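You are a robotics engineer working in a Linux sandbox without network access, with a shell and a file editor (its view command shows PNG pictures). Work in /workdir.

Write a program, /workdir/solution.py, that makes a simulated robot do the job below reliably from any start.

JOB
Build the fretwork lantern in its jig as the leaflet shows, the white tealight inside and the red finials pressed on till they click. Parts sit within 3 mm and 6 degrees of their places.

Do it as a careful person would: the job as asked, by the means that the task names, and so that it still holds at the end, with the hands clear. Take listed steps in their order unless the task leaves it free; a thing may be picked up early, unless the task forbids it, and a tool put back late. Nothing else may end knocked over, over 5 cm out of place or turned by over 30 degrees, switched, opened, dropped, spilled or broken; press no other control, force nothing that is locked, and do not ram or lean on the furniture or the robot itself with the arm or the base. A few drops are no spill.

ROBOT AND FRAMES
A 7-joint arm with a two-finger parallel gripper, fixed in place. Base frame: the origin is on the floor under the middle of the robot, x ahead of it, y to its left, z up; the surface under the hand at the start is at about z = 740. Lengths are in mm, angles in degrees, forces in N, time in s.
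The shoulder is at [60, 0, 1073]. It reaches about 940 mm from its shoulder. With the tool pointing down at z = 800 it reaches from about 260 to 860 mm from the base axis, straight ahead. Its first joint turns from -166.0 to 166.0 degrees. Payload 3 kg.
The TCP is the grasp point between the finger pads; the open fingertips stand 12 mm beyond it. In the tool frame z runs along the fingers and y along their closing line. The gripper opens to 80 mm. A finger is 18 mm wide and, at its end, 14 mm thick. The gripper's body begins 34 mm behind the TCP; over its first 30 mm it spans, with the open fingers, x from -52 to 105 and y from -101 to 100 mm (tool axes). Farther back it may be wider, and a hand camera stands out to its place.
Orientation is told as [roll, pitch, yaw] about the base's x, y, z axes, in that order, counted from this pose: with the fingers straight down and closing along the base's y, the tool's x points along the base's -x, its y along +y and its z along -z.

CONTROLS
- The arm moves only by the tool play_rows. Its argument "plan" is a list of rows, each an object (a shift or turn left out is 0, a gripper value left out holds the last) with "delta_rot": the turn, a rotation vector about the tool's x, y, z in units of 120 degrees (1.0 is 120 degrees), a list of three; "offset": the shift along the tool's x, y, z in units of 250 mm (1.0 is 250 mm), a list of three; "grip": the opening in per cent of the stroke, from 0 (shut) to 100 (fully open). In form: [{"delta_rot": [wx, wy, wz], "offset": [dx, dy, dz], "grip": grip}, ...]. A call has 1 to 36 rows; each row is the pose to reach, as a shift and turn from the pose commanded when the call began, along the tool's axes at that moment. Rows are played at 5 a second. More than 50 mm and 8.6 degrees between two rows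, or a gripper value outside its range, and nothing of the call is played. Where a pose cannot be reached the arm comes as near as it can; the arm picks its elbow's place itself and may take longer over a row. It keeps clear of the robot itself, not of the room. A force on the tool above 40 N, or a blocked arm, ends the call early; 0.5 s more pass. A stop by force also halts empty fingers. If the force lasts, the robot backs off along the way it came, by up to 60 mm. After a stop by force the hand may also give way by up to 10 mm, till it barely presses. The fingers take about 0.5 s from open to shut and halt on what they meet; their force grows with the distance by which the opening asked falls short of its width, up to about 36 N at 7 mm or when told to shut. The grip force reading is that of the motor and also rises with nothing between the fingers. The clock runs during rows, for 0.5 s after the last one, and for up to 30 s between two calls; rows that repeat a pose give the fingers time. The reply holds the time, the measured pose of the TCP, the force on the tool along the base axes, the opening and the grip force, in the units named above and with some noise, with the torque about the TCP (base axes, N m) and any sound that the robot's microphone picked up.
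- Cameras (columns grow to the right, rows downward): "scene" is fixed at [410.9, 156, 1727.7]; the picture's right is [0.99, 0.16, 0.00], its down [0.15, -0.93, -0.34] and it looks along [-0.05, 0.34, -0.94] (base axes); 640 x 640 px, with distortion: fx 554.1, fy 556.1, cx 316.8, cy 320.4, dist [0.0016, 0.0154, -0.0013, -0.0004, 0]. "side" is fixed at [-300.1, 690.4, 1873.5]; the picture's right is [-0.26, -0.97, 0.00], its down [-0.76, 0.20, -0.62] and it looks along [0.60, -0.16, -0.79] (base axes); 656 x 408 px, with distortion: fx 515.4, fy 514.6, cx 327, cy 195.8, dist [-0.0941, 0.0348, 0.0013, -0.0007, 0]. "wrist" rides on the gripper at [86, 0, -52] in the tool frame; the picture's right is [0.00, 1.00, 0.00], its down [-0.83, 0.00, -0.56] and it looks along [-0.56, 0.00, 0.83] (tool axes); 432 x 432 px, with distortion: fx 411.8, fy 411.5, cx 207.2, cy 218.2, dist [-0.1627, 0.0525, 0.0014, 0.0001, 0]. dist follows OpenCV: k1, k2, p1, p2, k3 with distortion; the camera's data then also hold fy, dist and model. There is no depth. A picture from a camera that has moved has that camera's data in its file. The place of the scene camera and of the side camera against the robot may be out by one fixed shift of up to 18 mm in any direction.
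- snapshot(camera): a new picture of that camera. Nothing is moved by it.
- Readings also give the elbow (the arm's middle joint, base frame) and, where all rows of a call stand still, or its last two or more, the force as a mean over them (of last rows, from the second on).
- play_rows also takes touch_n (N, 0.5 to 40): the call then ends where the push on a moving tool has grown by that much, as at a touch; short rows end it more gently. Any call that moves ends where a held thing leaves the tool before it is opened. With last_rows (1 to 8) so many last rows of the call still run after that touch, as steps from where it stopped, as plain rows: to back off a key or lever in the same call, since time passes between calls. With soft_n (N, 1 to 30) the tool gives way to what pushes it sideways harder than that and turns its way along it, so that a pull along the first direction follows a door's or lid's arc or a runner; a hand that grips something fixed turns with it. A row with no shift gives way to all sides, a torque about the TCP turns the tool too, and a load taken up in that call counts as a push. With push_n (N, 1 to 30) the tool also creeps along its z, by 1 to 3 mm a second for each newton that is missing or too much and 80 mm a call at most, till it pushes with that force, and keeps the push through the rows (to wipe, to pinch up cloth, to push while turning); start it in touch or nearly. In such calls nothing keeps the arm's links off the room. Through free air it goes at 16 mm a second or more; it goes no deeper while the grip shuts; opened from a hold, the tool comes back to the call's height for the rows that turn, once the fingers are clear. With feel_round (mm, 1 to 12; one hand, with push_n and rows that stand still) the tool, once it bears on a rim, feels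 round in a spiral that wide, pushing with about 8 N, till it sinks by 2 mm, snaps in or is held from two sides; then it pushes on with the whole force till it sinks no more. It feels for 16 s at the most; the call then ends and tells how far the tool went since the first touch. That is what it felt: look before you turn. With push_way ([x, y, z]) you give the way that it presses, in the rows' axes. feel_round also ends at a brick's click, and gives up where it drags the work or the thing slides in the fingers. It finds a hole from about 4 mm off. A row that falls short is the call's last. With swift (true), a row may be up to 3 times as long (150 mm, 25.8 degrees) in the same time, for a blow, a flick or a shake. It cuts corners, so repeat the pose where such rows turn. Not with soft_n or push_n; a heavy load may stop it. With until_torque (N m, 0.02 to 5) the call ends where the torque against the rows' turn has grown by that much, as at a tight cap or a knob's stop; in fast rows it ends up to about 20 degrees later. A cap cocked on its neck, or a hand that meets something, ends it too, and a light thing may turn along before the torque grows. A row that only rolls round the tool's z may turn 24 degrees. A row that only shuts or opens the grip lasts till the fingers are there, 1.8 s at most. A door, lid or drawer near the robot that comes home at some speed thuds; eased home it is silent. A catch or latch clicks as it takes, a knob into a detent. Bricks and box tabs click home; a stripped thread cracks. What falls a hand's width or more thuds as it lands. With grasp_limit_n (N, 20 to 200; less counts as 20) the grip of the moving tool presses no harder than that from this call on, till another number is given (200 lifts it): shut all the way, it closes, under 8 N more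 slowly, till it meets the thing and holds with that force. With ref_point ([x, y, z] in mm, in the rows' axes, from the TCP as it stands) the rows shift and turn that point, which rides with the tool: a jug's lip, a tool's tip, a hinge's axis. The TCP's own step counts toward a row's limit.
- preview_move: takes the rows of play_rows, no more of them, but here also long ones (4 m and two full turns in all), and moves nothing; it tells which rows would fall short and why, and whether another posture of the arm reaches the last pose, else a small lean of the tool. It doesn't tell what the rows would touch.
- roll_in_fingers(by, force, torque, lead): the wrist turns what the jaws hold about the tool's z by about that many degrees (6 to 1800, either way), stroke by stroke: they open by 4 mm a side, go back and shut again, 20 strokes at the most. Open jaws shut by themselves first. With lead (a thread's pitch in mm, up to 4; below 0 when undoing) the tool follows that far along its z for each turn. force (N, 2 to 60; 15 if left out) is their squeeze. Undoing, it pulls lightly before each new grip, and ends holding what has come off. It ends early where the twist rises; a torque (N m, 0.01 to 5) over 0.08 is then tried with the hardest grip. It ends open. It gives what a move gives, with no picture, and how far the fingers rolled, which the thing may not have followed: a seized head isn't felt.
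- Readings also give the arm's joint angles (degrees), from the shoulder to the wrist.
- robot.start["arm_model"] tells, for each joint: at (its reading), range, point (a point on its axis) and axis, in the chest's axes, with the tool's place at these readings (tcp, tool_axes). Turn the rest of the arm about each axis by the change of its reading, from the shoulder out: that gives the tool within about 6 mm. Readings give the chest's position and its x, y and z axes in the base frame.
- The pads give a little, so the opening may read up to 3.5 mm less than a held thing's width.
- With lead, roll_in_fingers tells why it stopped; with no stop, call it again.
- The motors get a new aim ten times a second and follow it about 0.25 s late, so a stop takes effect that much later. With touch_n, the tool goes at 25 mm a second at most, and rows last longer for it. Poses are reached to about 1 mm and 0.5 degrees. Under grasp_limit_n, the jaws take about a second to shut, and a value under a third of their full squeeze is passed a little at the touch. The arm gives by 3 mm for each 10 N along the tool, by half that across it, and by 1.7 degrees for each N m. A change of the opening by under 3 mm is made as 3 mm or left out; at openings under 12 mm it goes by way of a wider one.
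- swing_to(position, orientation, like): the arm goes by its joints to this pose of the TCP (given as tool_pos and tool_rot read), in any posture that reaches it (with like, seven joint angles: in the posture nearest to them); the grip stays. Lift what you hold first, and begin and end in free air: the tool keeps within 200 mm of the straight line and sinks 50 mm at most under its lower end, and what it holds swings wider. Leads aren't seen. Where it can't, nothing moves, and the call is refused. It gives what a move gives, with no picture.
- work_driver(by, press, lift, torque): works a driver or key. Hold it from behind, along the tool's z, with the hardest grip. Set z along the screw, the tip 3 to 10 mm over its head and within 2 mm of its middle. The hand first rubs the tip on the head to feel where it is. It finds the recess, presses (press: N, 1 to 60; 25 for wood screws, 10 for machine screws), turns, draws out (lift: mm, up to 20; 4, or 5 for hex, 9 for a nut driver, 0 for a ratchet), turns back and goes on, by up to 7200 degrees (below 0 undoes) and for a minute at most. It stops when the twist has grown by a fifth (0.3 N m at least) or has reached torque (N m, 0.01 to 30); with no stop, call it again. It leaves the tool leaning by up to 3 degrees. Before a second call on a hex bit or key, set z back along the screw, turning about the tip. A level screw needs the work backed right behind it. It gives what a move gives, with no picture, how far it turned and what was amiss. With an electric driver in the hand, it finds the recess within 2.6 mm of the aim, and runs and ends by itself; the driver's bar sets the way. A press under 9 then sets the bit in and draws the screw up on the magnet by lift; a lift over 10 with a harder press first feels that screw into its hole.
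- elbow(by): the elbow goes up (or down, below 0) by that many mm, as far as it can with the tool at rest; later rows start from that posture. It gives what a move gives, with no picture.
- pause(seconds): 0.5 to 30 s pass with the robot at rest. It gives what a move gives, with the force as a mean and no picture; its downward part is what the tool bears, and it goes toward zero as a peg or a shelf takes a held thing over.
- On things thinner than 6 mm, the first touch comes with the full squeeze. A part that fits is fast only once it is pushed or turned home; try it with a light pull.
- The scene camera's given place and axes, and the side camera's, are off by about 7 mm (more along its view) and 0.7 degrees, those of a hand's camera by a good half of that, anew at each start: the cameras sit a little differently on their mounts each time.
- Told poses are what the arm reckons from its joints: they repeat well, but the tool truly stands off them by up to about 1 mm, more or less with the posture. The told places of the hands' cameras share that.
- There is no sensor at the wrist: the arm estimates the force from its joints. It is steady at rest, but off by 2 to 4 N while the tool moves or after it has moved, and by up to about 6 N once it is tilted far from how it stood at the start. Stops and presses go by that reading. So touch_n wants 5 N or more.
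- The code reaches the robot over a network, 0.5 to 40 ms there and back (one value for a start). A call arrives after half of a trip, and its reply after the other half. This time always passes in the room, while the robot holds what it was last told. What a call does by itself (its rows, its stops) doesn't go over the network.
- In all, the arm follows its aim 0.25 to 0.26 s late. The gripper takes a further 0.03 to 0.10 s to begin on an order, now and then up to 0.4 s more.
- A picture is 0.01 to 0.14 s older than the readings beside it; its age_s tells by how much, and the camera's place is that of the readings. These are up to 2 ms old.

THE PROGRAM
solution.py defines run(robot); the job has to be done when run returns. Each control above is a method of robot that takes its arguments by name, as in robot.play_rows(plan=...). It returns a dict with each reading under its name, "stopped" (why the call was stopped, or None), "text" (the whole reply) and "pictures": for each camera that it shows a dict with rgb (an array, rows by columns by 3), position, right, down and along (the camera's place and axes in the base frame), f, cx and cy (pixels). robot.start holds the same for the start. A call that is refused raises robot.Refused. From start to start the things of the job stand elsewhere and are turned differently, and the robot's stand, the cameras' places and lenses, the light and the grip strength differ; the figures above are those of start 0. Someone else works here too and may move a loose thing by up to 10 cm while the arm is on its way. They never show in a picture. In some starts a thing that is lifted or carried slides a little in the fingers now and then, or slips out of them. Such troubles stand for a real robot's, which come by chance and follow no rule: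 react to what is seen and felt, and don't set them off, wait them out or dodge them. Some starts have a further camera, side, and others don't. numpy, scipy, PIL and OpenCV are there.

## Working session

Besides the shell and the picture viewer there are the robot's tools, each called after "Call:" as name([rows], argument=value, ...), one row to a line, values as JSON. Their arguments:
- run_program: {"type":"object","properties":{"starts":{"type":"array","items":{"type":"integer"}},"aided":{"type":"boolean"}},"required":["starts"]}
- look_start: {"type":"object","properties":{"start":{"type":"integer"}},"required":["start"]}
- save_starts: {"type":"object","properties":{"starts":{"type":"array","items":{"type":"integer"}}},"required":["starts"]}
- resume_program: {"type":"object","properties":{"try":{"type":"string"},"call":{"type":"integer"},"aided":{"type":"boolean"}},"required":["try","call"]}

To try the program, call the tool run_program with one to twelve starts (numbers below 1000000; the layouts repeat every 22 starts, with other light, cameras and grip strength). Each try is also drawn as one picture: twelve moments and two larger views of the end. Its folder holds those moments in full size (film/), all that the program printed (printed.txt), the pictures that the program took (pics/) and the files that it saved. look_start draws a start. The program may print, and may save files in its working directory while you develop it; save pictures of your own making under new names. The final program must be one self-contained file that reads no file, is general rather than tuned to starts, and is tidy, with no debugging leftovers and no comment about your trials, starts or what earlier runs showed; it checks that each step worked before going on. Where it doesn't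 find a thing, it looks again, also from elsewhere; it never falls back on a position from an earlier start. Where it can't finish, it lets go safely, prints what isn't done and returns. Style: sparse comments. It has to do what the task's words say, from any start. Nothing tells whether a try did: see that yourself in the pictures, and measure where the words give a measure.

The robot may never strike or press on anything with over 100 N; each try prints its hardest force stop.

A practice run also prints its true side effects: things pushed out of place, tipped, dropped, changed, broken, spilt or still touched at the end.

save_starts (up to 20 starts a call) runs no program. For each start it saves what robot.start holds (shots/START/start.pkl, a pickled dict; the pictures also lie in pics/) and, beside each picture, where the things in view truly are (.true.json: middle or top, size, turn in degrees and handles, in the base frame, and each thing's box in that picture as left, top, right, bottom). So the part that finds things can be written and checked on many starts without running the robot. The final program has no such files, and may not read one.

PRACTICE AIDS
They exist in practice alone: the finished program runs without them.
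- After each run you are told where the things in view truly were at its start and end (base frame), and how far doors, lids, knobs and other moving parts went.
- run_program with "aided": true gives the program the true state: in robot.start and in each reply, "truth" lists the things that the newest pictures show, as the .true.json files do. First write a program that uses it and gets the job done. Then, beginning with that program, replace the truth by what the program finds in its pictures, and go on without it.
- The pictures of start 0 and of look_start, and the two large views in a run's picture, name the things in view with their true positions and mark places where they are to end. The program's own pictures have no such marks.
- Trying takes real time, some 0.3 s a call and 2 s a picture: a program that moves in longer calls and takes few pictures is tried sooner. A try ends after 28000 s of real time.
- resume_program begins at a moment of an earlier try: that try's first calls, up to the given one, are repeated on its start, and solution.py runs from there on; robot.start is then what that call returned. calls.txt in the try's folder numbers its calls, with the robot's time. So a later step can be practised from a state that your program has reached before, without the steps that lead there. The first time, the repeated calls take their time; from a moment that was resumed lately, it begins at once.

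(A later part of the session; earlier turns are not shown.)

View /workdir/w/a.png

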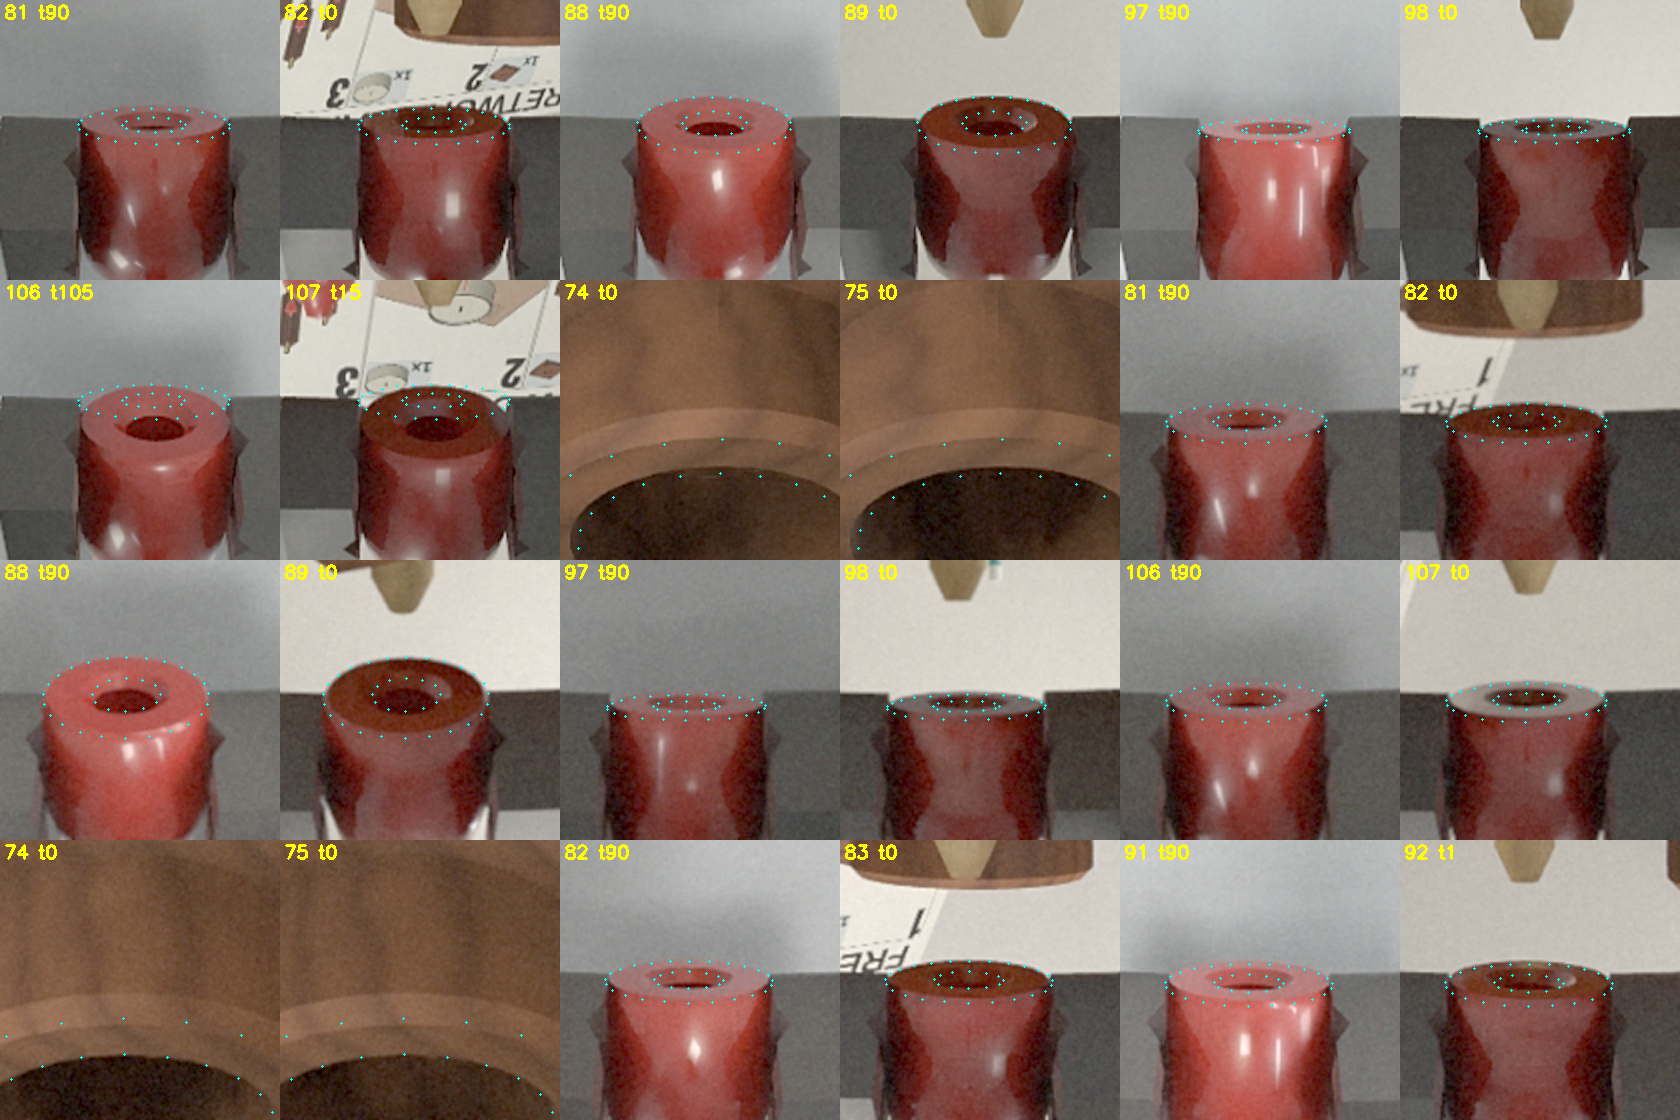

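```bash
cd /workdir && ls -la . src dev w && wc -l src/*.py dev/*.py && cat mk && cat src/10_core.py src/20_view.py
```

```text
.:
total 100
drwxr-xr-x  9 agent agent  4096 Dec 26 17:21 .
drwxr-xr-x 22 root  root   4096 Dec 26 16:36 ..
drwxr-xr-x  2 agent agent  4096 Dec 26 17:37 dev
-rwxr-xr-x  1 agent agent   286 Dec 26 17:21 mk
drwxr-xr-x  2 agent agent  4096 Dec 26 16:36 pics
drwxr-xr-x 28 agent agent  4096 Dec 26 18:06 runs
drwxr-xr-x 24 agent agent  4096 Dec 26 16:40 shots
-rw-r--r--  1 agent agent 59320 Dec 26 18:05 solution.py
drwxr-xr-x  2 agent agent  4096 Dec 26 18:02 src
drwxr-xr-x  3 agent agent  4096 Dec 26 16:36 start0
drwxr-xr-x  2 agent agent  4096 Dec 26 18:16 w

dev:
total 44
drwxr-xr-x 2 agent agent 4096 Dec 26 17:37 .
drwxr-xr-x 9 agent agent 4096 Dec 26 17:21 ..
-rw-r--r-- 1 agent agent 4102 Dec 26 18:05 debug.py
-rw-r--r-- 1 agent agent 1217 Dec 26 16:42 e1.py
-rw-r--r-- 1 agent agent 1507 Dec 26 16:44 e2.py
-rw-r--r-- 1 agent agent 1171 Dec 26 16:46 e3.py
-rw-r--r-- 1 agent agent 2593 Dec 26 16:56 e4.py
-rw-r--r-- 1 agent agent  743 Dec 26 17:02 e5.py
-rw-r--r-- 1 agent agent  679 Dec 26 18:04 e6.py
-rw-r--r-- 1 agent agent 2386 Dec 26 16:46 lib0.py

src:
total 80
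drwxr-xr-x 2 agent agent  4096 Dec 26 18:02 .
drwxr-xr-x 9 agent agent  4096 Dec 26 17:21 ..
-rw-r--r-- 1 agent agent  5032 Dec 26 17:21 10_core.py
-rw-r--r-- 1 agent agent 10400 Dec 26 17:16 20_view.py
-rw-r--r-- 1 agent agent  4256 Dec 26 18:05 30_arm.py
-rw-r--r-- 1 agent agent  5603 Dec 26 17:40 40_kit.py
-rw-r--r-- 1 agent agent  2487 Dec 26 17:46 50_room.py
-rw-r--r-- 1 agent agent  4740 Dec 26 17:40 60_bench.py
-rw-r--r-- 1 agent agent  7311 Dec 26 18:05 70_hand.py
-rw-r--r-- 1 agent agent 15389 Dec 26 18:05 80_job.py

w:
total 34832
drwxr-xr-x 2 agent agent     4096 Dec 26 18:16 .
drwxr-xr-x 9 agent agent     4096 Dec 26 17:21 ..
-rw-r--r-- 1 agent agent  2382391 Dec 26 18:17 a.png
-rw-r--r-- 1 agent agent    29679 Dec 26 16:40 all.txt
-rw-r--r-- 1 agent agent  1347538 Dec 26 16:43 b.png
-rw-r--r-- 1 agent agent     2420 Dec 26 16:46 ba.py
-rw-r--r-- 1 agent agent     2845 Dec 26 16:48 ba2.py
-rw-r--r-- 1 agent agent     1434 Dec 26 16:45 cam.py
-rw-r--r-- 1 agent agent      176 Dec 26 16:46 d1.npy
-rw-r--r-- 1 agent agent     2785 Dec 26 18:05 dry.py
-rw-r--r-- 1 agent agent      724 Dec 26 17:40 env.py
-rw-r--r-- 1 agent agent     1632 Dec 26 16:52 fing.py
-rw-r--r-- 1 agent agent     3579 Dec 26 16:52 geo.py
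-rw-r--r-- 1 agent agent     1972 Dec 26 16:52 geo2.py
-rw-r--r-- 1 agent agent      493 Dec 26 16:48 kin.py
-rw-r--r-- 1 agent agent     1141 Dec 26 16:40 lay.py
-rw-r--r-- 1 agent agent 17550603 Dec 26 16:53 log.pkl
-rw-r--r-- 1 agent agent  4031668 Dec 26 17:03 m0.png
-rw-r--r-- 1 agent agent  3439707 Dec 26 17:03 m1.png
-rw-r--r-- 1 agent agent  3435007 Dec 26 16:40 m2.png
-rw-r--r-- 1 agent agent  3354289 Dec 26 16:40 m3.png
-rw-r--r-- 1 agent agent     3715 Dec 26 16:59 meas.py
-rw-r--r-- 1 agent agent      695 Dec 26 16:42 mont.py
-rw-r--r-- 1 agent agent     1054 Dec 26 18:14 show.py
-rw-r--r-- 1 agent agent     1026 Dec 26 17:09 sites.py
-rw-r--r-- 1 agent agent     1092 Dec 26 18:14 slides.py
-rw-r--r-- 1 agent agent      952 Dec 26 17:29 t.py
-rw-r--r-- 1 agent agent      836 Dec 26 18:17 t2.py
-rw-r--r-- 1 agent agent     1736 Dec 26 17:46 why.py
  135 src/10_core.py
  232 src/20_view.py
   94 src/30_arm.py
   99 src/40_kit.py
   49 src/50_room.py
   90 src/60_bench.py
  134 src/70_hand.py
  312 src/80_job.py
   62 dev/debug.py
   29 dev/e1.py
   31 dev/e2.py
   22 dev/e3.py
   38 dev/e4.py
   13 dev/e5.py
   10 dev/e6.py
   38 dev/lib0.py
 1388 total
#!/bin/bash
cd /workdir
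if [ "$1" = final ]; then cat src/*.py | grep -v '^ *note(' > solution.py; else cat src/*.py dev/debug.py "$@" > solution.py; fi
python3 -m pyflakes solution.py 2>/dev/null | head; python3 -c "import ast;ast.parse(open('solution.py').read())"; wc -l solution.py
"""Builds the fretwork lantern: tealight, posts, panels, roof, finials."""
import cv2
import numpy as np
from scipy import ndimage
from scipy.optimize import least_squares
from scipy.spatial.transform import Rotation

X, Y, Z = np.eye(3)
TOOL_DOWN = np.diag([-1.0, 1.0, -1.0])


class Trouble(Exception):
    """A step that could not be done."""


class Mishap(Trouble):
    """Something went wrong that a fresh look may put right."""


def vec(*v):
    return np.array(v, float)


def unit(v):
    return v / np.linalg.norm(v, axis=-1, keepdims=True)


def turn(rotvec):
    return Rotation.from_rotvec(np.asarray(rotvec, float), degrees=True).as_matrix()


def turn_of(R):
    return Rotation.from_matrix(R).as_rotvec(degrees=True)


def Rz(angle):
    return turn(Z * angle)


def tool(yaw, pitch=0.0, roll=0.0):
    return Rotation.from_euler("xyz", [roll, pitch, yaw], degrees=True).as_matrix() @ TOOL_DOWN


def heading(v):
    return float(np.degrees(np.arctan2(v[1], v[0])))


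def wrap(angle, period=360.0):
    return (angle + period / 2) % period - period / 2


class Pose:
    def __init__(self, p=(0, 0, 0), R=np.eye(3)):
        self.p, self.R = np.array(p, float), np.array(R, float)

    def __matmul__(self, other):
        return Pose(self(other.p), self.R @ other.R)

    def __call__(self, points):
        return np.asarray(points, float) @ self.R.T + self.p

    def __add__(self, shift):
        return Pose(self.p + shift, self.R)

    def inv(self):
        return Pose(-self.R.T @ self.p, self.R.T)

    def nudged(self, d):
        """Shifted by d[:3] and turned by d[3:], both in its own axes."""
        return self @ Pose(d[:3], turn(d[3:6]))

    def toward(self, other, share):
        return Pose(self.p + (other.p - self.p) * share, self.R @ turn(turn_of(self.R.T @ other.R) * share))

    def gap(self, other):
        return np.linalg.norm(other.p - self.p), np.linalg.norm(turn_of(self.R.T @ other.R))

    def at_height(self, z):
        return Pose([self.p[0], self.p[1], z], self.R)

    def turned(self, frame, angle):
        """Turned about the frame's z axis."""
        return frame @ Pose(R=Rz(angle)) @ frame.inv() @ self

    @property
    def yaw(self):
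        return heading(self.R[:, 0])


class Chain:
    """Kinematics of the arm, for many postures at once."""

    def __init__(self, start):
        model = start["arm_model"]
        chest = Pose(start["chest position"], np.array(start["chest axes"]).T)
        self.zero = np.array(model["at"])
        self.low, self.high = np.array(model["range"]).T
        self.points = chest(model["point"])
        self.axes = unit(np.array(model["axis"]) @ chest.R.T)
        self.tcp = chest @ Pose(model["tcp"], np.array(model["tool_axes"]).T)
        self.cross = np.array([np.cross(a, np.eye(3)).T for a in self.axes])

    def forward(self, q):
        angle = np.radians(np.atleast_2d(q) - self.zero)
        R, t = np.tile(np.eye(3), (len(angle), 1, 1)), np.zeros((len(angle), 3))
        axes, points = [], []
        for a, axis, point, K in zip(angle.T, self.axes, self.points, self.cross):
            axes.append(R @ axis)
            points.append(R @ point + t)
            R = R @ (np.eye(3) + np.sin(a)[:, None, None] * K + (1 - np.cos(a))[:, None, None] * (K @ K))
            t = points[-1] - R @ point
        return R @ self.tcp.p + t, R @ self.tcp.R, np.stack(axes, 1), np.stack(points, 1)

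    def inverse(self, poses, seed=None):
        """Easy postures for the poses, and by how many degrees each stays off the joint limits."""
        p, R = np.array([a.p for a in poses]), np.array([a.R for a in poses])
        if seed is None:
            q = np.tile(vec(0, 15, 0, 115, 0, 50, 0), (len(p), 1))
            wrist = p - 207 * R[:, :, 2]
            q[:, 0] = np.degrees(np.arctan2(wrist[:, 1], wrist[:, 0] - self.points[0, 0]))
            middle = (self.low[6] + self.high[6]) / 2
            q[:, 6] = middle + wrap(q[:, 0] - np.degrees(np.arctan2(-R[:, 0, 1], R[:, 1, 1])) - middle)
        else:
            q = np.broadcast_to(seed, (len(p), 7)).copy()
        for step in range(40):
            p_now, R_now, axes, points = self.forward(q)
            miss = np.c_[(p - p_now) / 300, Rotation.from_matrix(R @ R_now.transpose(0, 2, 1)).as_rotvec()]
            J = np.concatenate([np.cross(axes, p_now[:, None] - points) / 300, axes], 2).transpose(0, 2, 1)
            wish = np.clip(self.low + 25 - q, 0, None) - np.clip(q - self.high + 25, 0, None)
            wish = np.radians(0.5 * wish - q * vec(0, 0, 0.3, 0, 0.06, 0, 0)) * (step < 32)
            gain = np.linalg.solve(J @ J.transpose(0, 2, 1) + 1e-3 * np.eye(6), miss[..., None] - J @ wish[..., None])
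            dq = np.degrees(wish + (J.transpose(0, 2, 1) @ gain)[..., 0])
            q = np.clip(q + dq / np.maximum(1, np.abs(dq).max(1, keepdims=True) / 20), self.low, self.high)
        spare = np.minimum(q - self.low - vec(0, 0, 0, 24, 0, 0, 0), self.high - q).min(1)
        return q, np.where(np.abs(miss).max(1) < 2e-3, spare, -1.0)


# ---------------------------------------------------------------- pictures

class View:
    """A picture with its lens and the camera's pose."""

    def __init__(self, picture, pose=None):
        self.rgb = np.asarray(picture["rgb"])
        self.smooth = cv2.GaussianBlur(self.rgb.astype(np.float32), (0, 0), 0.6)
        axes = np.array([picture["right"], picture["down"], picture["along"]]).T
        self.pose = pose or Pose(picture["position"], Rotation.from_matrix(axes).as_matrix())
        self.focal = vec(picture["f"], picture.get("fy", picture["f"]))
        self.centre = vec(picture["cx"], picture["cy"])
        self.dist = np.array(picture.get("dist", np.zeros(5)), float)
        self.hidden = np.zeros(self.rgb.shape[:2], np.uint8)

    def project(self, points, pose=None):
        pose = pose or self.pose
        c = (np.asarray(points, float) - pose.p) @ pose.R
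        depth = np.maximum(c[..., 2], 1e-3)
        x, y = np.clip(c[..., 0] / depth, -1.2, 1.2), np.clip(c[..., 1] / depth, -1.2, 1.2)
        k1, k2, p1, p2, k3 = self.dist
        r = x * x + y * y
        g = 1 + r * (k1 + r * (k2 + r * k3))
        bent = [x * g + 2 * p1 * x * y + p2 * (r + 2 * x * x), y * g + p1 * (r + 2 * y * y) + 2 * p2 * x * y]
        return np.stack(bent, -1) * self.focal + self.centre

    def rays(self, pixels):
        flat = (np.asarray(pixels, float).reshape(-1, 1, 2) - self.centre) / self.focal
        flat = cv2.undistortPoints(flat, np.eye(3), self.dist)[:, 0]
        return np.c_[flat, np.ones(len(flat))] @ self.pose.R.T

    def on_level(self, pixels, z):
        rays = self.rays(pixels)
        return self.pose.p + rays * ((z - self.pose.p[2]) / rays[:, 2])[:, None]

    def sample(self, pixels, image=None):
        uv = np.asarray(pixels, np.float32)
        image = self.smooth if image is None else image
        flat = uv.reshape(-1, uv.shape[-2], 2)
        out = cv2.remap(image, flat[..., 0], flat[..., 1], cv2.INTER_LINEAR, borderMode=cv2.BORDER_REPLICATE)
        return out.reshape(uv.shape[:-1] + image.shape[2:])

    def sees(self, pixels, border=3):
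        size = np.array(self.rgb.shape[1::-1])
        inside = ((pixels >= border) & (pixels <= size - 1 - border)).all(-1)
        at = np.clip(np.rint(pixels), 0, size - 1).astype(int)
        return inside & (self.hidden[at[..., 1], at[..., 0]] == 0)

    def cover(self, points, mask=None, grow=2):
        """Marks the convex hull of the points in the mask, by default as hidden."""
        mask = self.hidden if mask is None else mask
        hull = cv2.convexHull(np.rint(self.project(points)).astype(np.int32))
        cv2.fillConvexPoly(mask, hull, 1)
        if grow:
            cv2.polylines(mask, [hull], True, 1, 2 * grow + 1)
        return mask


class Edges:
    """Points on a thing's outline: place, direction, way out, and the change of colour on the way out."""

    def __init__(self, at, along, out, change):
        self.at = np.array(at, float).reshape(-1, 3)
        self.along, self.out, self.change = (
            np.broadcast_to(np.asarray(a, float), self.at.shape) for a in (along, out, change))

    def __len__(self):
        return len(self.at)

    def __add__(self, other):
        return Edges(*(np.vstack(pair) for pair in zip(self.parts(), other.parts())))

    def __radd__(self, zero):
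        return self

    def __getitem__(self, pick):
        return Edges(*(a[pick] for a in self.parts()))

    def parts(self):
        return self.at, self.along, self.out, self.change

    def placed(self, pose):
        return Edges(pose(self.at), self.along @ pose.R.T, self.out @ pose.R.T, self.change)

    def facing(self, eye):
        """The sine by which each edge's outer side looks at the eye."""
        return (unit(eye - self.at) * self.out).sum(1)


def line(a, b, out, change, step=2.5):
    a, b = np.asarray(a, float), np.asarray(b, float)
    return Edges(np.linspace(a, b, max(2, int(np.linalg.norm(b - a) / step) + 1)), unit(b - a), out, change)


def circle(centre, radius, change, count=24):
    a = np.linspace(0, 2 * np.pi, count, endpoint=False)
    out = np.c_[np.cos(a), np.sin(a), 0 * a]
    return Edges(np.asarray(centre, float) + radius * out, np.cross(Z, out), out, change)


def oblong(centre, half_x, half_y, change, step=2.5, trim=1.5):
    centre = np.asarray(centre, float)
    return sum(line(centre + s * a * u - (b - trim) * v, centre + s * a * u + (b - trim) * v, s * u, change, step)
               for a, u, b, v in ((half_x, X, half_y, Y), (half_y, Y, half_x, X)) for s in (1, -1))


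def corners(low, high):
    return np.array([[x, y, z] for x in (low[0], high[0]) for y in (low[1], high[1]) for z in (low[2], high[2])], float)


def normals(view, edges):
    uv = view.project(edges.at)
    t = view.project(edges.at + 0.2 * edges.along) - uv
    n = np.c_[-t[:, 1], t[:, 0]] / (np.linalg.norm(t, axis=1, keepdims=True) + 1e-9)
    side = ((view.project(edges.at + 0.2 * edges.out) - uv) * n).sum(1)
    return uv, n * np.where(side < 0, -1, 1)[:, None]


def contrast(step, change):
    """How strongly a colour step is of the expected kind; no expectation takes any step."""
    size = np.linalg.norm(change, axis=-1)
    return np.where(size > 0, (step * change).sum(-1) / (size + 1e-9), 0.6 * np.linalg.norm(step, axis=-1))


def trace(view, edges, reach):
    """Looks across each edge for the step in colour. Gives pixels, normals, found and in view."""
    uv, n = normals(view, edges)
    s = np.arange(-reach - 1.5, reach + 1.6, 0.25)
    profile = view.sample(uv[:, None] + n[:, None] * s[:, None])
    step, s = contrast(profile[:, 4:] - profile[:, :-4], edges.change[:, None]), s[2:-2]
    best = (step * (1 - 0.4 * (s / (reach + 1)) ** 2)).argmax(1)
    peak = step[np.arange(len(best)), best]
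    weight = np.clip(step - 0.6 * peak[:, None], 0, None) * (np.abs(s - s[best][:, None]) < 1.6)
    offset = (weight * s).sum(1) / (weight.sum(1) + 1e-9)
    found = uv + n * offset[:, None]
    seen = view.sees(uv)
    return found, n, seen & view.sees(found) & (peak > 2.5) & (np.abs(offset) < reach), seen


def response(view, edges, shifts, gap=2.0):
    """For each shift of the edges, how well the picture bears them out (to 1)."""
    uv, n = view.project(edges.at + shifts[:, None]), gap * normals(view, edges)[1]
    step = contrast(view.sample(uv + n) - view.sample(uv - n), edges.change)
    return (np.clip(step / 20, -0.5, 1) * view.sees(uv)).mean(1)


def grid(frame, reach, step):
    """Shifts in the frame's plane."""
    span = step * np.arange(-np.ceil(reach / step), np.ceil(reach / step) + 1)
    return (span[:, None, None] * frame.R[:, 0] + span[:, None] * frame.R[:, 1]).reshape(-1, 3)


def fit(sights, place, spread, reaches=(5, 3, 2, 1.5), start=None):
    """Fits the pose place(x) to (view, edges) pairs; spread is how far each of x is expected to go.

    Gives x and the share of the edges in view that agree with it.
    """
    spread = np.asarray(spread, float)
    x = np.zeros(len(spread)) if start is None else np.array(start, float)
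    for reach in reaches:
        traced = [(view, edges.at, *trace(view, edges.placed(place(x)), reach)) for view, edges in sights]

        def misses(x):
            pose = place(x)
            return np.concatenate([((view.project(pose(at[ok])) - found[ok]) * n[ok]).sum(1)
                                   for view, at, found, n, ok, _ in traced])

        soft = max(0.4, reach / 5)
        x = least_squares(lambda x: np.r_[soften(misses(x), soft), x / spread], x, method="lm", max_nfev=200).x
    in_view = sum(seen.sum() for *_, seen in traced)
    return x, (np.abs(misses(x)) < 1.0).sum() / max(in_view, 8)


def soften(miss, scale):
    """Residuals whose squares add up to a Cauchy loss."""
    return np.sign(miss) * scale * np.sqrt(np.log1p((miss / scale) ** 2))


def lathe(*profile):
    """Points round the z axis for (radius, height) pairs."""
    return np.vstack([circle([0, 0, z], r, 0, 48).at for r, z in profile])


def silhouette(pieces, eye, change, step=2.0):
    """The outline of convex pieces, each given by its points, as seen from the eye."""
    ahead = unit(np.vstack(pieces).mean(0) - eye)
    across = np.linalg.svd(ahead[None])[2][1:]

    def flat(points):
        return (500 * ((points - eye) @ across.T) / ((points - eye) @ ahead)[:, None]).astype(np.float32)

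    rims = [piece[cv2.convexHull(flat(piece), returnPoints=False)[:, 0]] for piece in pieces]
    outline = []
    for rim in rims:
        sides = np.roll(rim, -1, 0) - rim
        ends = np.cumsum(np.linalg.norm(np.cross(sides, ahead), axis=1))
        marks = np.arange(step / 2, ends[-1], step)
        i = np.searchsorted(ends, marks)
        at = rim[i] + sides[i] * (1 - (ends[i] - marks) / np.diff(ends, prepend=0)[i])[:, None]
        out = unit(np.cross(sides[i], at - eye))
        out *= np.sign(((at - rim.mean(0)) * out).sum(1))[:, None]
        free = np.ones(len(at), bool)
        for other in (flat(other) for other in rims if other is not rim):
            free &= [cv2.pointPolygonTest(other, uv.tolist(), True) < -0.5 for uv in flat(at)]
        outline.append(Edges(at, np.cross(out, unit(at - eye)), out, change)[free])
    return sum(outline)


def refine(view, shape, pose, frame, spread, reaches=(5, 3, 2, 1.5)):
    """Fits a shape's pose; spread is its expected shift and turn in the frame. Gives the share that agrees, and the pose."""
    def place(x):
        return frame.nudged(x) @ frame.inv() @ pose

    x = np.zeros(6)
    for stage in (reaches[:2], reaches[2:]):
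        x, share = fit([(view, shape.edges(view, place(x)))], place, spread, stage, x)
    return share, place(x)


def locate(view, shape, guesses, frame, reach, spread):
    """Searches the frame's plane round each guess, and refines the best."""
    pixel = np.linalg.norm(frame.p - view.pose.p) / view.focal[0]
    gap = np.clip(reach / pixel / 10, 1.5, 4)
    shifts, found = grid(frame, reach, gap * pixel), []
    for guess in guesses:
        score = response(view, shape.edges(view, guess).placed(guess), shifts, gap)
        score -= 0.05 * np.linalg.norm(shifts, axis=1) / reach
        found.append((score.max(), guess, shifts[score.argmax()]))
    found.sort(key=lambda item: -item[0])
    return max((refine(view, shape, guess + shift, frame + shift, spread) for _, guess, shift in found[:3]), key=lambda item: item[0])
```

```bash
cd /workdir && cat src/30_arm.py src/40_kit.py src/50_room.py
```

```text
# ---------------------------------------------------------------- the arm

FINGER_HALF, FINGER_END, PAD_THICK = 9.0, 9.5, 9.43
TILT = np.radians(34.25)
MOUNT = Pose([86.4, 0, -52], [[0, -np.cos(TILT), -np.sin(TILT)], [1, 0, 0], [0, -np.sin(TILT), np.cos(TILT)]])


class Arm:
    """Moves and looks in true coordinates, given the joints' zero errors and the camera's true mount."""

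    def __init__(self, robot):
        self.robot, self.chain = robot, Chain(robot.start)
        self.mount, self.joint_error = MOUNT, np.zeros(7)
        self.read(robot.start)
        self.aim = self.pose

    def read(self, reply):
        self.reply, self.stopped = reply, reply.get("stopped")
        roll, pitch, yaw = reply["tool_rot"]
        self.told = Pose(reply["tool_pos"], tool(yaw, pitch, roll))
        self.q, self.width = np.array(reply["joint angles"], float), float(reply["width"])
        self.force = np.array(reply["contact_force"], float)
        self.joints = [a[0] for a in self.chain.forward(self.q)[2:]]
        self.pose = self.corrected(self.told, self.joints, self.joint_error)

    @staticmethod
    def corrected(told, joints, error):
        axes, points = joints
        return Pose(told.p + np.radians(error) @ np.cross(axes, told.p - points), turn(error @ axes) @ told.R)

    def play(self, poses, grip=None, **options):
        back = self.aim.inv()
        rows = [{"offset": (d.p / 250).tolist(), "delta_rot": (turn_of(d.R) / 120).tolist()}
                for d in (back @ pose for pose in poses)]
        if grip is not None:
            for row in rows:
                row["grip"] = float(np.clip(grip / 0.8, 0, 100))
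        self.read(self.robot.play_rows(plan=rows, **options))
        self.aim = self.pose if self.stopped else poses[-1]
        return not self.stopped

    def move(self, *path, step=40.0, rest=0, **options):
        """Straight lines through the poses, step mm a row. False if something stopped it."""
        poses, last = [], self.aim
        for goal in path:
            far, round_by = last.gap(goal)
            count = max(1, int(np.ceil(max(far / step, round_by / 8))))
            poses += [last.toward(goal, (i + 1) / count) for i in range(count)]
            last = goal
        poses += [last] * rest
        return all(self.play(poses[i:i + 36], **options) for i in range(0, len(poses), 36))

    def settle(self, goal, point=(0, 0, 0), within=0.6):
        """Takes out what the servos leave over, for a point that rides with the tool."""
        for gain in (1.0, 0.6, 0.5, 0.4):
            miss = goal(point) - self.pose(point)
            if np.linalg.norm(miss * vec(1, 1, 0.4)) < within:
                break
            self.aim = goal + -gain * miss
            self.move(goal)
        self.aim = goal

    def swing(self, posture):
        path = [Pose(p, R) for p, R in zip(*self.chain.forward(np.linspace(self.q, posture, 12))[:2])]
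        angles = Rotation.from_matrix(path[-1].R @ TOOL_DOWN).as_euler("xyz", degrees=True)
        try:
            self.read(self.robot.swing_to(position=path[-1].p.tolist(), orientation=angles.tolist(), like=posture.tolist()))
        except self.robot.Refused:
            note("REFUSED", None, self.q, posture)
            return self.move(*path, touch_n=15)
        self.aim = self.pose
        return not self.stopped

    def grip(self, opening, limit=200):
        self.play([self.aim] * 2, opening, grasp_limit_n=limit)
        return self.width

    def look(self):
        picture = self.robot.snapshot(camera="wrist")["pictures"]["wrist"]
        view = View(picture)
        view.told = Pose(self.told.p, view.pose.R @ MOUNT.R.T)
        view.joints, view.width = self.joints, self.width
        view.hand = self.corrected(view.told, self.joints, self.joint_error)
        view.pose = view.hand @ self.mount
        for side in (1, -1):
            inner = side * (self.width / 2 - 1.5)
            view.cover(view.hand(corners([-10, inner, -12], [10, inner + side * 17, FINGER_END + 1])))
            view.cover(view.hand(corners([-11, inner + side * 8, -30], [11, inner + side * 30, -4])))
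        return view

    def overview(self, camera="scene"):
        return View(self.robot.snapshot(camera=camera)["pictures"][camera])


# ---------------------------------------------------------------- the kit
# The site's frame lies on the table under the jig's middle, with y toward the racks.

TABLE, BASE_TOP, RECESS, POST_HEIGHT, PEG_TOP, ROOF_THICK, SPAN = 740.0, 22.0, 14.5, 100.0, 122.0, 10.0, 48.0
RACK_PLACES, POST_ROW, PANEL_ROW = (-84, -28, 28, 84), 170.0, 290.0
CORNERS = ((-1, -1), (1, -1), (1, 1), (-1, 1))
ANY, LIGHTER, DARKER = (0, 0, 0), (1, 1, 1), (-1, -1, -1)
OFF_WOOD, ONTO_WOOD, OFF_RED, OFF_PINE = (-1, 0, 0.8), (0.7, 0, -1), (-1, 1.3, 0), (-1, -1, 0.3)


class Box:
    def __init__(self, low, high, pose=Pose()):
        low, high = np.asarray(low, float), np.asarray(high, float)
        self.pose, self.half = pose @ Pose((low + high) / 2), (high - low) / 2

    def placed(self, pose, grow=0.0):
        return Box(-self.half - grow, self.half + grow, pose @ self.pose)

    def corners(self, grow=0.0):
        return self.pose(corners(-self.half - grow, self.half + grow))


class Shape:
    """Convex pieces, the change of colour off their outline, and marks on faces that look up."""

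    def __init__(self, name, pieces, change, marks=None):
        self.name, self.pieces, self.change, self.marks = name, pieces, change, marks
        self.boxes = [Box(piece.min(0), piece.max(0)) for piece in pieces]
        self.middle = self.boxes[0].pose.p

    def edges(self, view, pose):
        eye = pose.inv()(view.pose.p)
        edges = silhouette(self.pieces, eye, self.change, max(1.0, np.linalg.norm(eye - self.middle) / 150))
        return edges + self.marks if self.marks and eye[2] > self.marks.at[:, 2].max() else edges


def square(half, bottom, top):
    return corners([-half, -half, bottom], [half, half, top])


TEALIGHT = Shape("tealight", [lathe((19.1, 0), (19.1, 17))], (0, 0, 0), circle([0, 0, 17], 19.1, DARKER, 48))
PEG = Shape("peg", [lathe((3.6, POST_HEIGHT), (3.6, PEG_TOP - 5), (1.7, PEG_TOP))], OFF_PINE)
POST = Shape("post", [square(10, 0, POST_HEIGHT), np.vstack([square(6, -15, 0), square(4.3, -17, -15)]), *PEG.pieces], ANY)
PANEL = Shape("panel", [np.vstack([corners([-42.5, -2, 3], [42.5, 2, 99.5]), corners([-39.5, -2, 0], [39.5, 2, 3])])], OFF_PINE)
ROOF = Shape("roof", [np.vstack([square(65, 0, ROOF_THICK - 1.5), square(63.5, 0, ROOF_THICK)]), lathe((23.3, ROOF_THICK), (23.3, 28.5), (22, 30))],
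             OFF_WOOD, sum(circle([i * SPAN, j * SPAN, 9.6], 4, (1, 0, 0), 16) for i, j in CORNERS))
FINIAL = Shape("finial", [lathe((9.7, 0), (9.8, 13), (8.3, 17.6), (3.4, 22)), lathe((3.4, 22), (2.6, 25))], OFF_RED)

JIG = [Box([-45, -84, 0], [45, 84, 12]), Box([-84, -45, 0], [84, 45, 12]), Box([-65, -65, 0], [65, 65, BASE_TOP])]
LANTERN = Box([-66, -66, 0], [66, 66, 157])
RACKS = [Box([-120, POST_ROW - 22, 0], [120, POST_ROW + 22, 22]), Box([-110, PANEL_ROW - 55, 0], [110, PANEL_ROW + 55, 24])]
SCREWS = sum(circle([i * a, j * b, 12.05], 3.56, ONTO_WOOD, 16) for i, j in CORNERS for a, b in ((74.78, 32.88), (32.88, 74.78)))
BASE_MARKS = sum(oblong([i * SPAN, j * SPAN, BASE_TOP - 1], 6.3, 6.3, (1, 0, 0)) for i, j in CORNERS)
BASE_IN_JIG = Shape("base", [box.corners() for box in JIG], OFF_WOOD, SCREWS + BASE_MARKS)
POST_PLACES = [Pose([x, POST_ROW, BASE_TOP]) for x in RACK_PLACES]
PANEL_PLACES = [Pose([x, PANEL_ROW, 4], Rz(90)) for x in RACK_PLACES]
SITE = Shape("site", [box.corners() for box in JIG + RACKS] + [place(POST.pieces[0]) for place in POST_PLACES]
             + [place(PANEL.pieces[0]) for place in PANEL_PLACES], OFF_WOOD)
LEAN = Pose(R=turn(30 * Y))
LEAFLET = Shape("leaflet", [LEAN(corners([0, -212, 0], [1, 212, 305]))], DARKER)
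LEAFLET_STAND = [Box([0, -212, 0], [4, 212, 306], LEAN), Box([0, -212, -5], [190, 212, 0]), Box([0, -130, 0], [165, 130, 306], LEAN)]
LYING = Pose([-12.5, 0, 9.8], turn(90 * Y))
ON_TABLE = (30, 30, 0.01, 0.01, 0.01, 30)


def warmth(rgb):
    return np.log((rgb[..., 0] + 4) / (rgb[..., 2] + 4))


def colours(view):
    """Masks of what is wooden, red and white, told against the grey of the table."""
    rgb, clear = view.smooth, view.hidden == 0
    grey = clear & (np.abs(warmth(rgb)) < 0.4) & (rgb.sum(2) > 0.7 * np.percentile(rgb.sum(2)[clear], 70))
    rgb = rgb * (128 / np.median(rgb[grey], axis=0))
    red = rgb @ vec(1, -2, 1) > 0.19 * rgb.sum(2) + 10
    return {"wood": (warmth(rgb) > 0.42) & ~red & clear, "red": red & clear, "white": (rgb.min(2) > 165) & clear}


def find_site(view, near, reach, yaws):
    """Matches the plan of jig and racks to the wooden parts of the picture. Gives the pose and the match (to 1)."""
    step, size = 4.0, 95
    span = step * np.arange(-size - reach // step, size + reach // step + 1)
    uv = view.project(np.stack(np.broadcast_arrays(near[0] + span, near[1] + span[:, None], TABLE + 20), -1))
    seen = view.sees(uv).astype(np.float32)
    wood = (2 * view.sample(uv, colours(view)["wood"].astype(np.float32)) - 1) * seen
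    best = (-1, None)
    for yaw in yaws:
        plan = np.zeros((2 * size + 1,) * 2, np.uint8)
        for box in JIG + RACKS:
            cv2.fillConvexPoly(plan, cv2.convexHull(np.rint((box.corners(-2) @ Rz(yaw).T)[:, :2] / step + size).astype(np.int32)), 1)
        plan = 2 * plan.astype(np.float32) - cv2.dilate(plan, cv2.getStructuringElement(cv2.MORPH_ELLIPSE, (15, 15)))
        score = cv2.matchTemplate(wood, plan, cv2.TM_CCORR)
        _, top, _, (i, j) = cv2.minMaxLoc(score)
        if top > best[0]:
            in_view = (np.abs(plan) * seen[j:j + len(plan), i:i + len(plan)]).sum()
            best = top, Pose([near[0] + span[i + size], near[1] + span[j + size], TABLE], Rz(yaw)), top / in_view
    return best[1:]


# ---------------------------------------------------------------- keeping clear

BODY = [Box([-32, -103, -105], [32, 103, -60]), Box([-26, -102, -60], [26, 102, -34]), Box([-54, -45, -95], [-26, 45, -41]),
        Box([26, -18, -95], [110, 18, -40]), Box([-52, -98, -155], [52, 112, -105]), Box([-52, -52, -295], [52, 52, -155])]
FINGER = [Box([-half, 0, back], [half, thick, front])
          for half, thick, back, front in ((9, 14, -6, 12), (10, 17.5, -10, -6), (10, 21, -15, -10), (11, 26.5, -34, -15))]
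FOREARM = [Box([-400, -62, -62], [-58, 135, 62])] + [Box([-58, -62, -28], [58, 135, 28], Pose(R=turn(angle * Y))) for angle in (0, 60, 120)]
FAR_ENOUGH = 40.0


def stacked(boxes):
    return np.array([b.pose.p for b in boxes]), np.array([b.pose.R for b in boxes]), np.array([b.half for b in boxes])


def carried(boxes, p, R):
    """The boxes at each of the poses: middles, axes and half sizes, by pose and box."""
    middle, axes, half = stacked(boxes)
    return p[:, None] + middle @ R.transpose(0, 2, 1), R[:, None] @ axes, np.tile(half, (len(p), 1, 1))


def fingers(p, R, width):
    sides = (carried(FINGER, p + side[:, :, 1] * np.reshape(width, (-1, 1)) / 2, side) for side in (R, R @ Rz(180)))
    return [np.concatenate(pair, 1) for pair in zip(*sides)]


def links(chain, q):
    _, _, axes, points = chain.forward(q)
    return carried(FOREARM, points[:, 5], np.stack([axes[:, 4], axes[:, 5], np.cross(axes[:, 4], axes[:, 5])], -1))


def clearance(moving, fixed):
    """By pose, the least gap between the moving boxes and the fixed ones; negative where they overlap."""
    (p, R, half), (fixed_p, fixed_R, fixed_half) = moving, stacked(fixed)
    extent, fixed_extent = (np.abs(R) * half[..., None, :]).sum(-1), (np.abs(fixed_R) * fixed_half[:, None]).sum(-1)
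    rough = (np.abs(p[:, :, None] - fixed_p) - extent[:, :, None] - fixed_extent).max(-1)
    n, k, m = np.nonzero(rough < FAR_ENOUGH)
    a, b = R[n, k].transpose(0, 2, 1), fixed_R[m].transpose(0, 2, 1)
    ways = np.concatenate([a, b, unit(np.cross(a[:, :, None], b[:, None]).reshape(-1, 9, 3) + 1e-7)], 1)
    gaps = (np.abs(ways @ (p[n, k] - fixed_p[m])[..., None]) - np.abs(ways @ R[n, k]) @ half[n, k, :, None]
            - np.abs(ways @ fixed_R[m]) @ fixed_half[m, :, None])
    least = np.full(len(p), FAR_ENOUGH)
    np.minimum.at(least, n, gaps.max((1, 2), initial=-1e3))
    return least


def as_arrays(poses):
    return np.array([a.p for a in poses]), np.array([a.R for a in poses])
```

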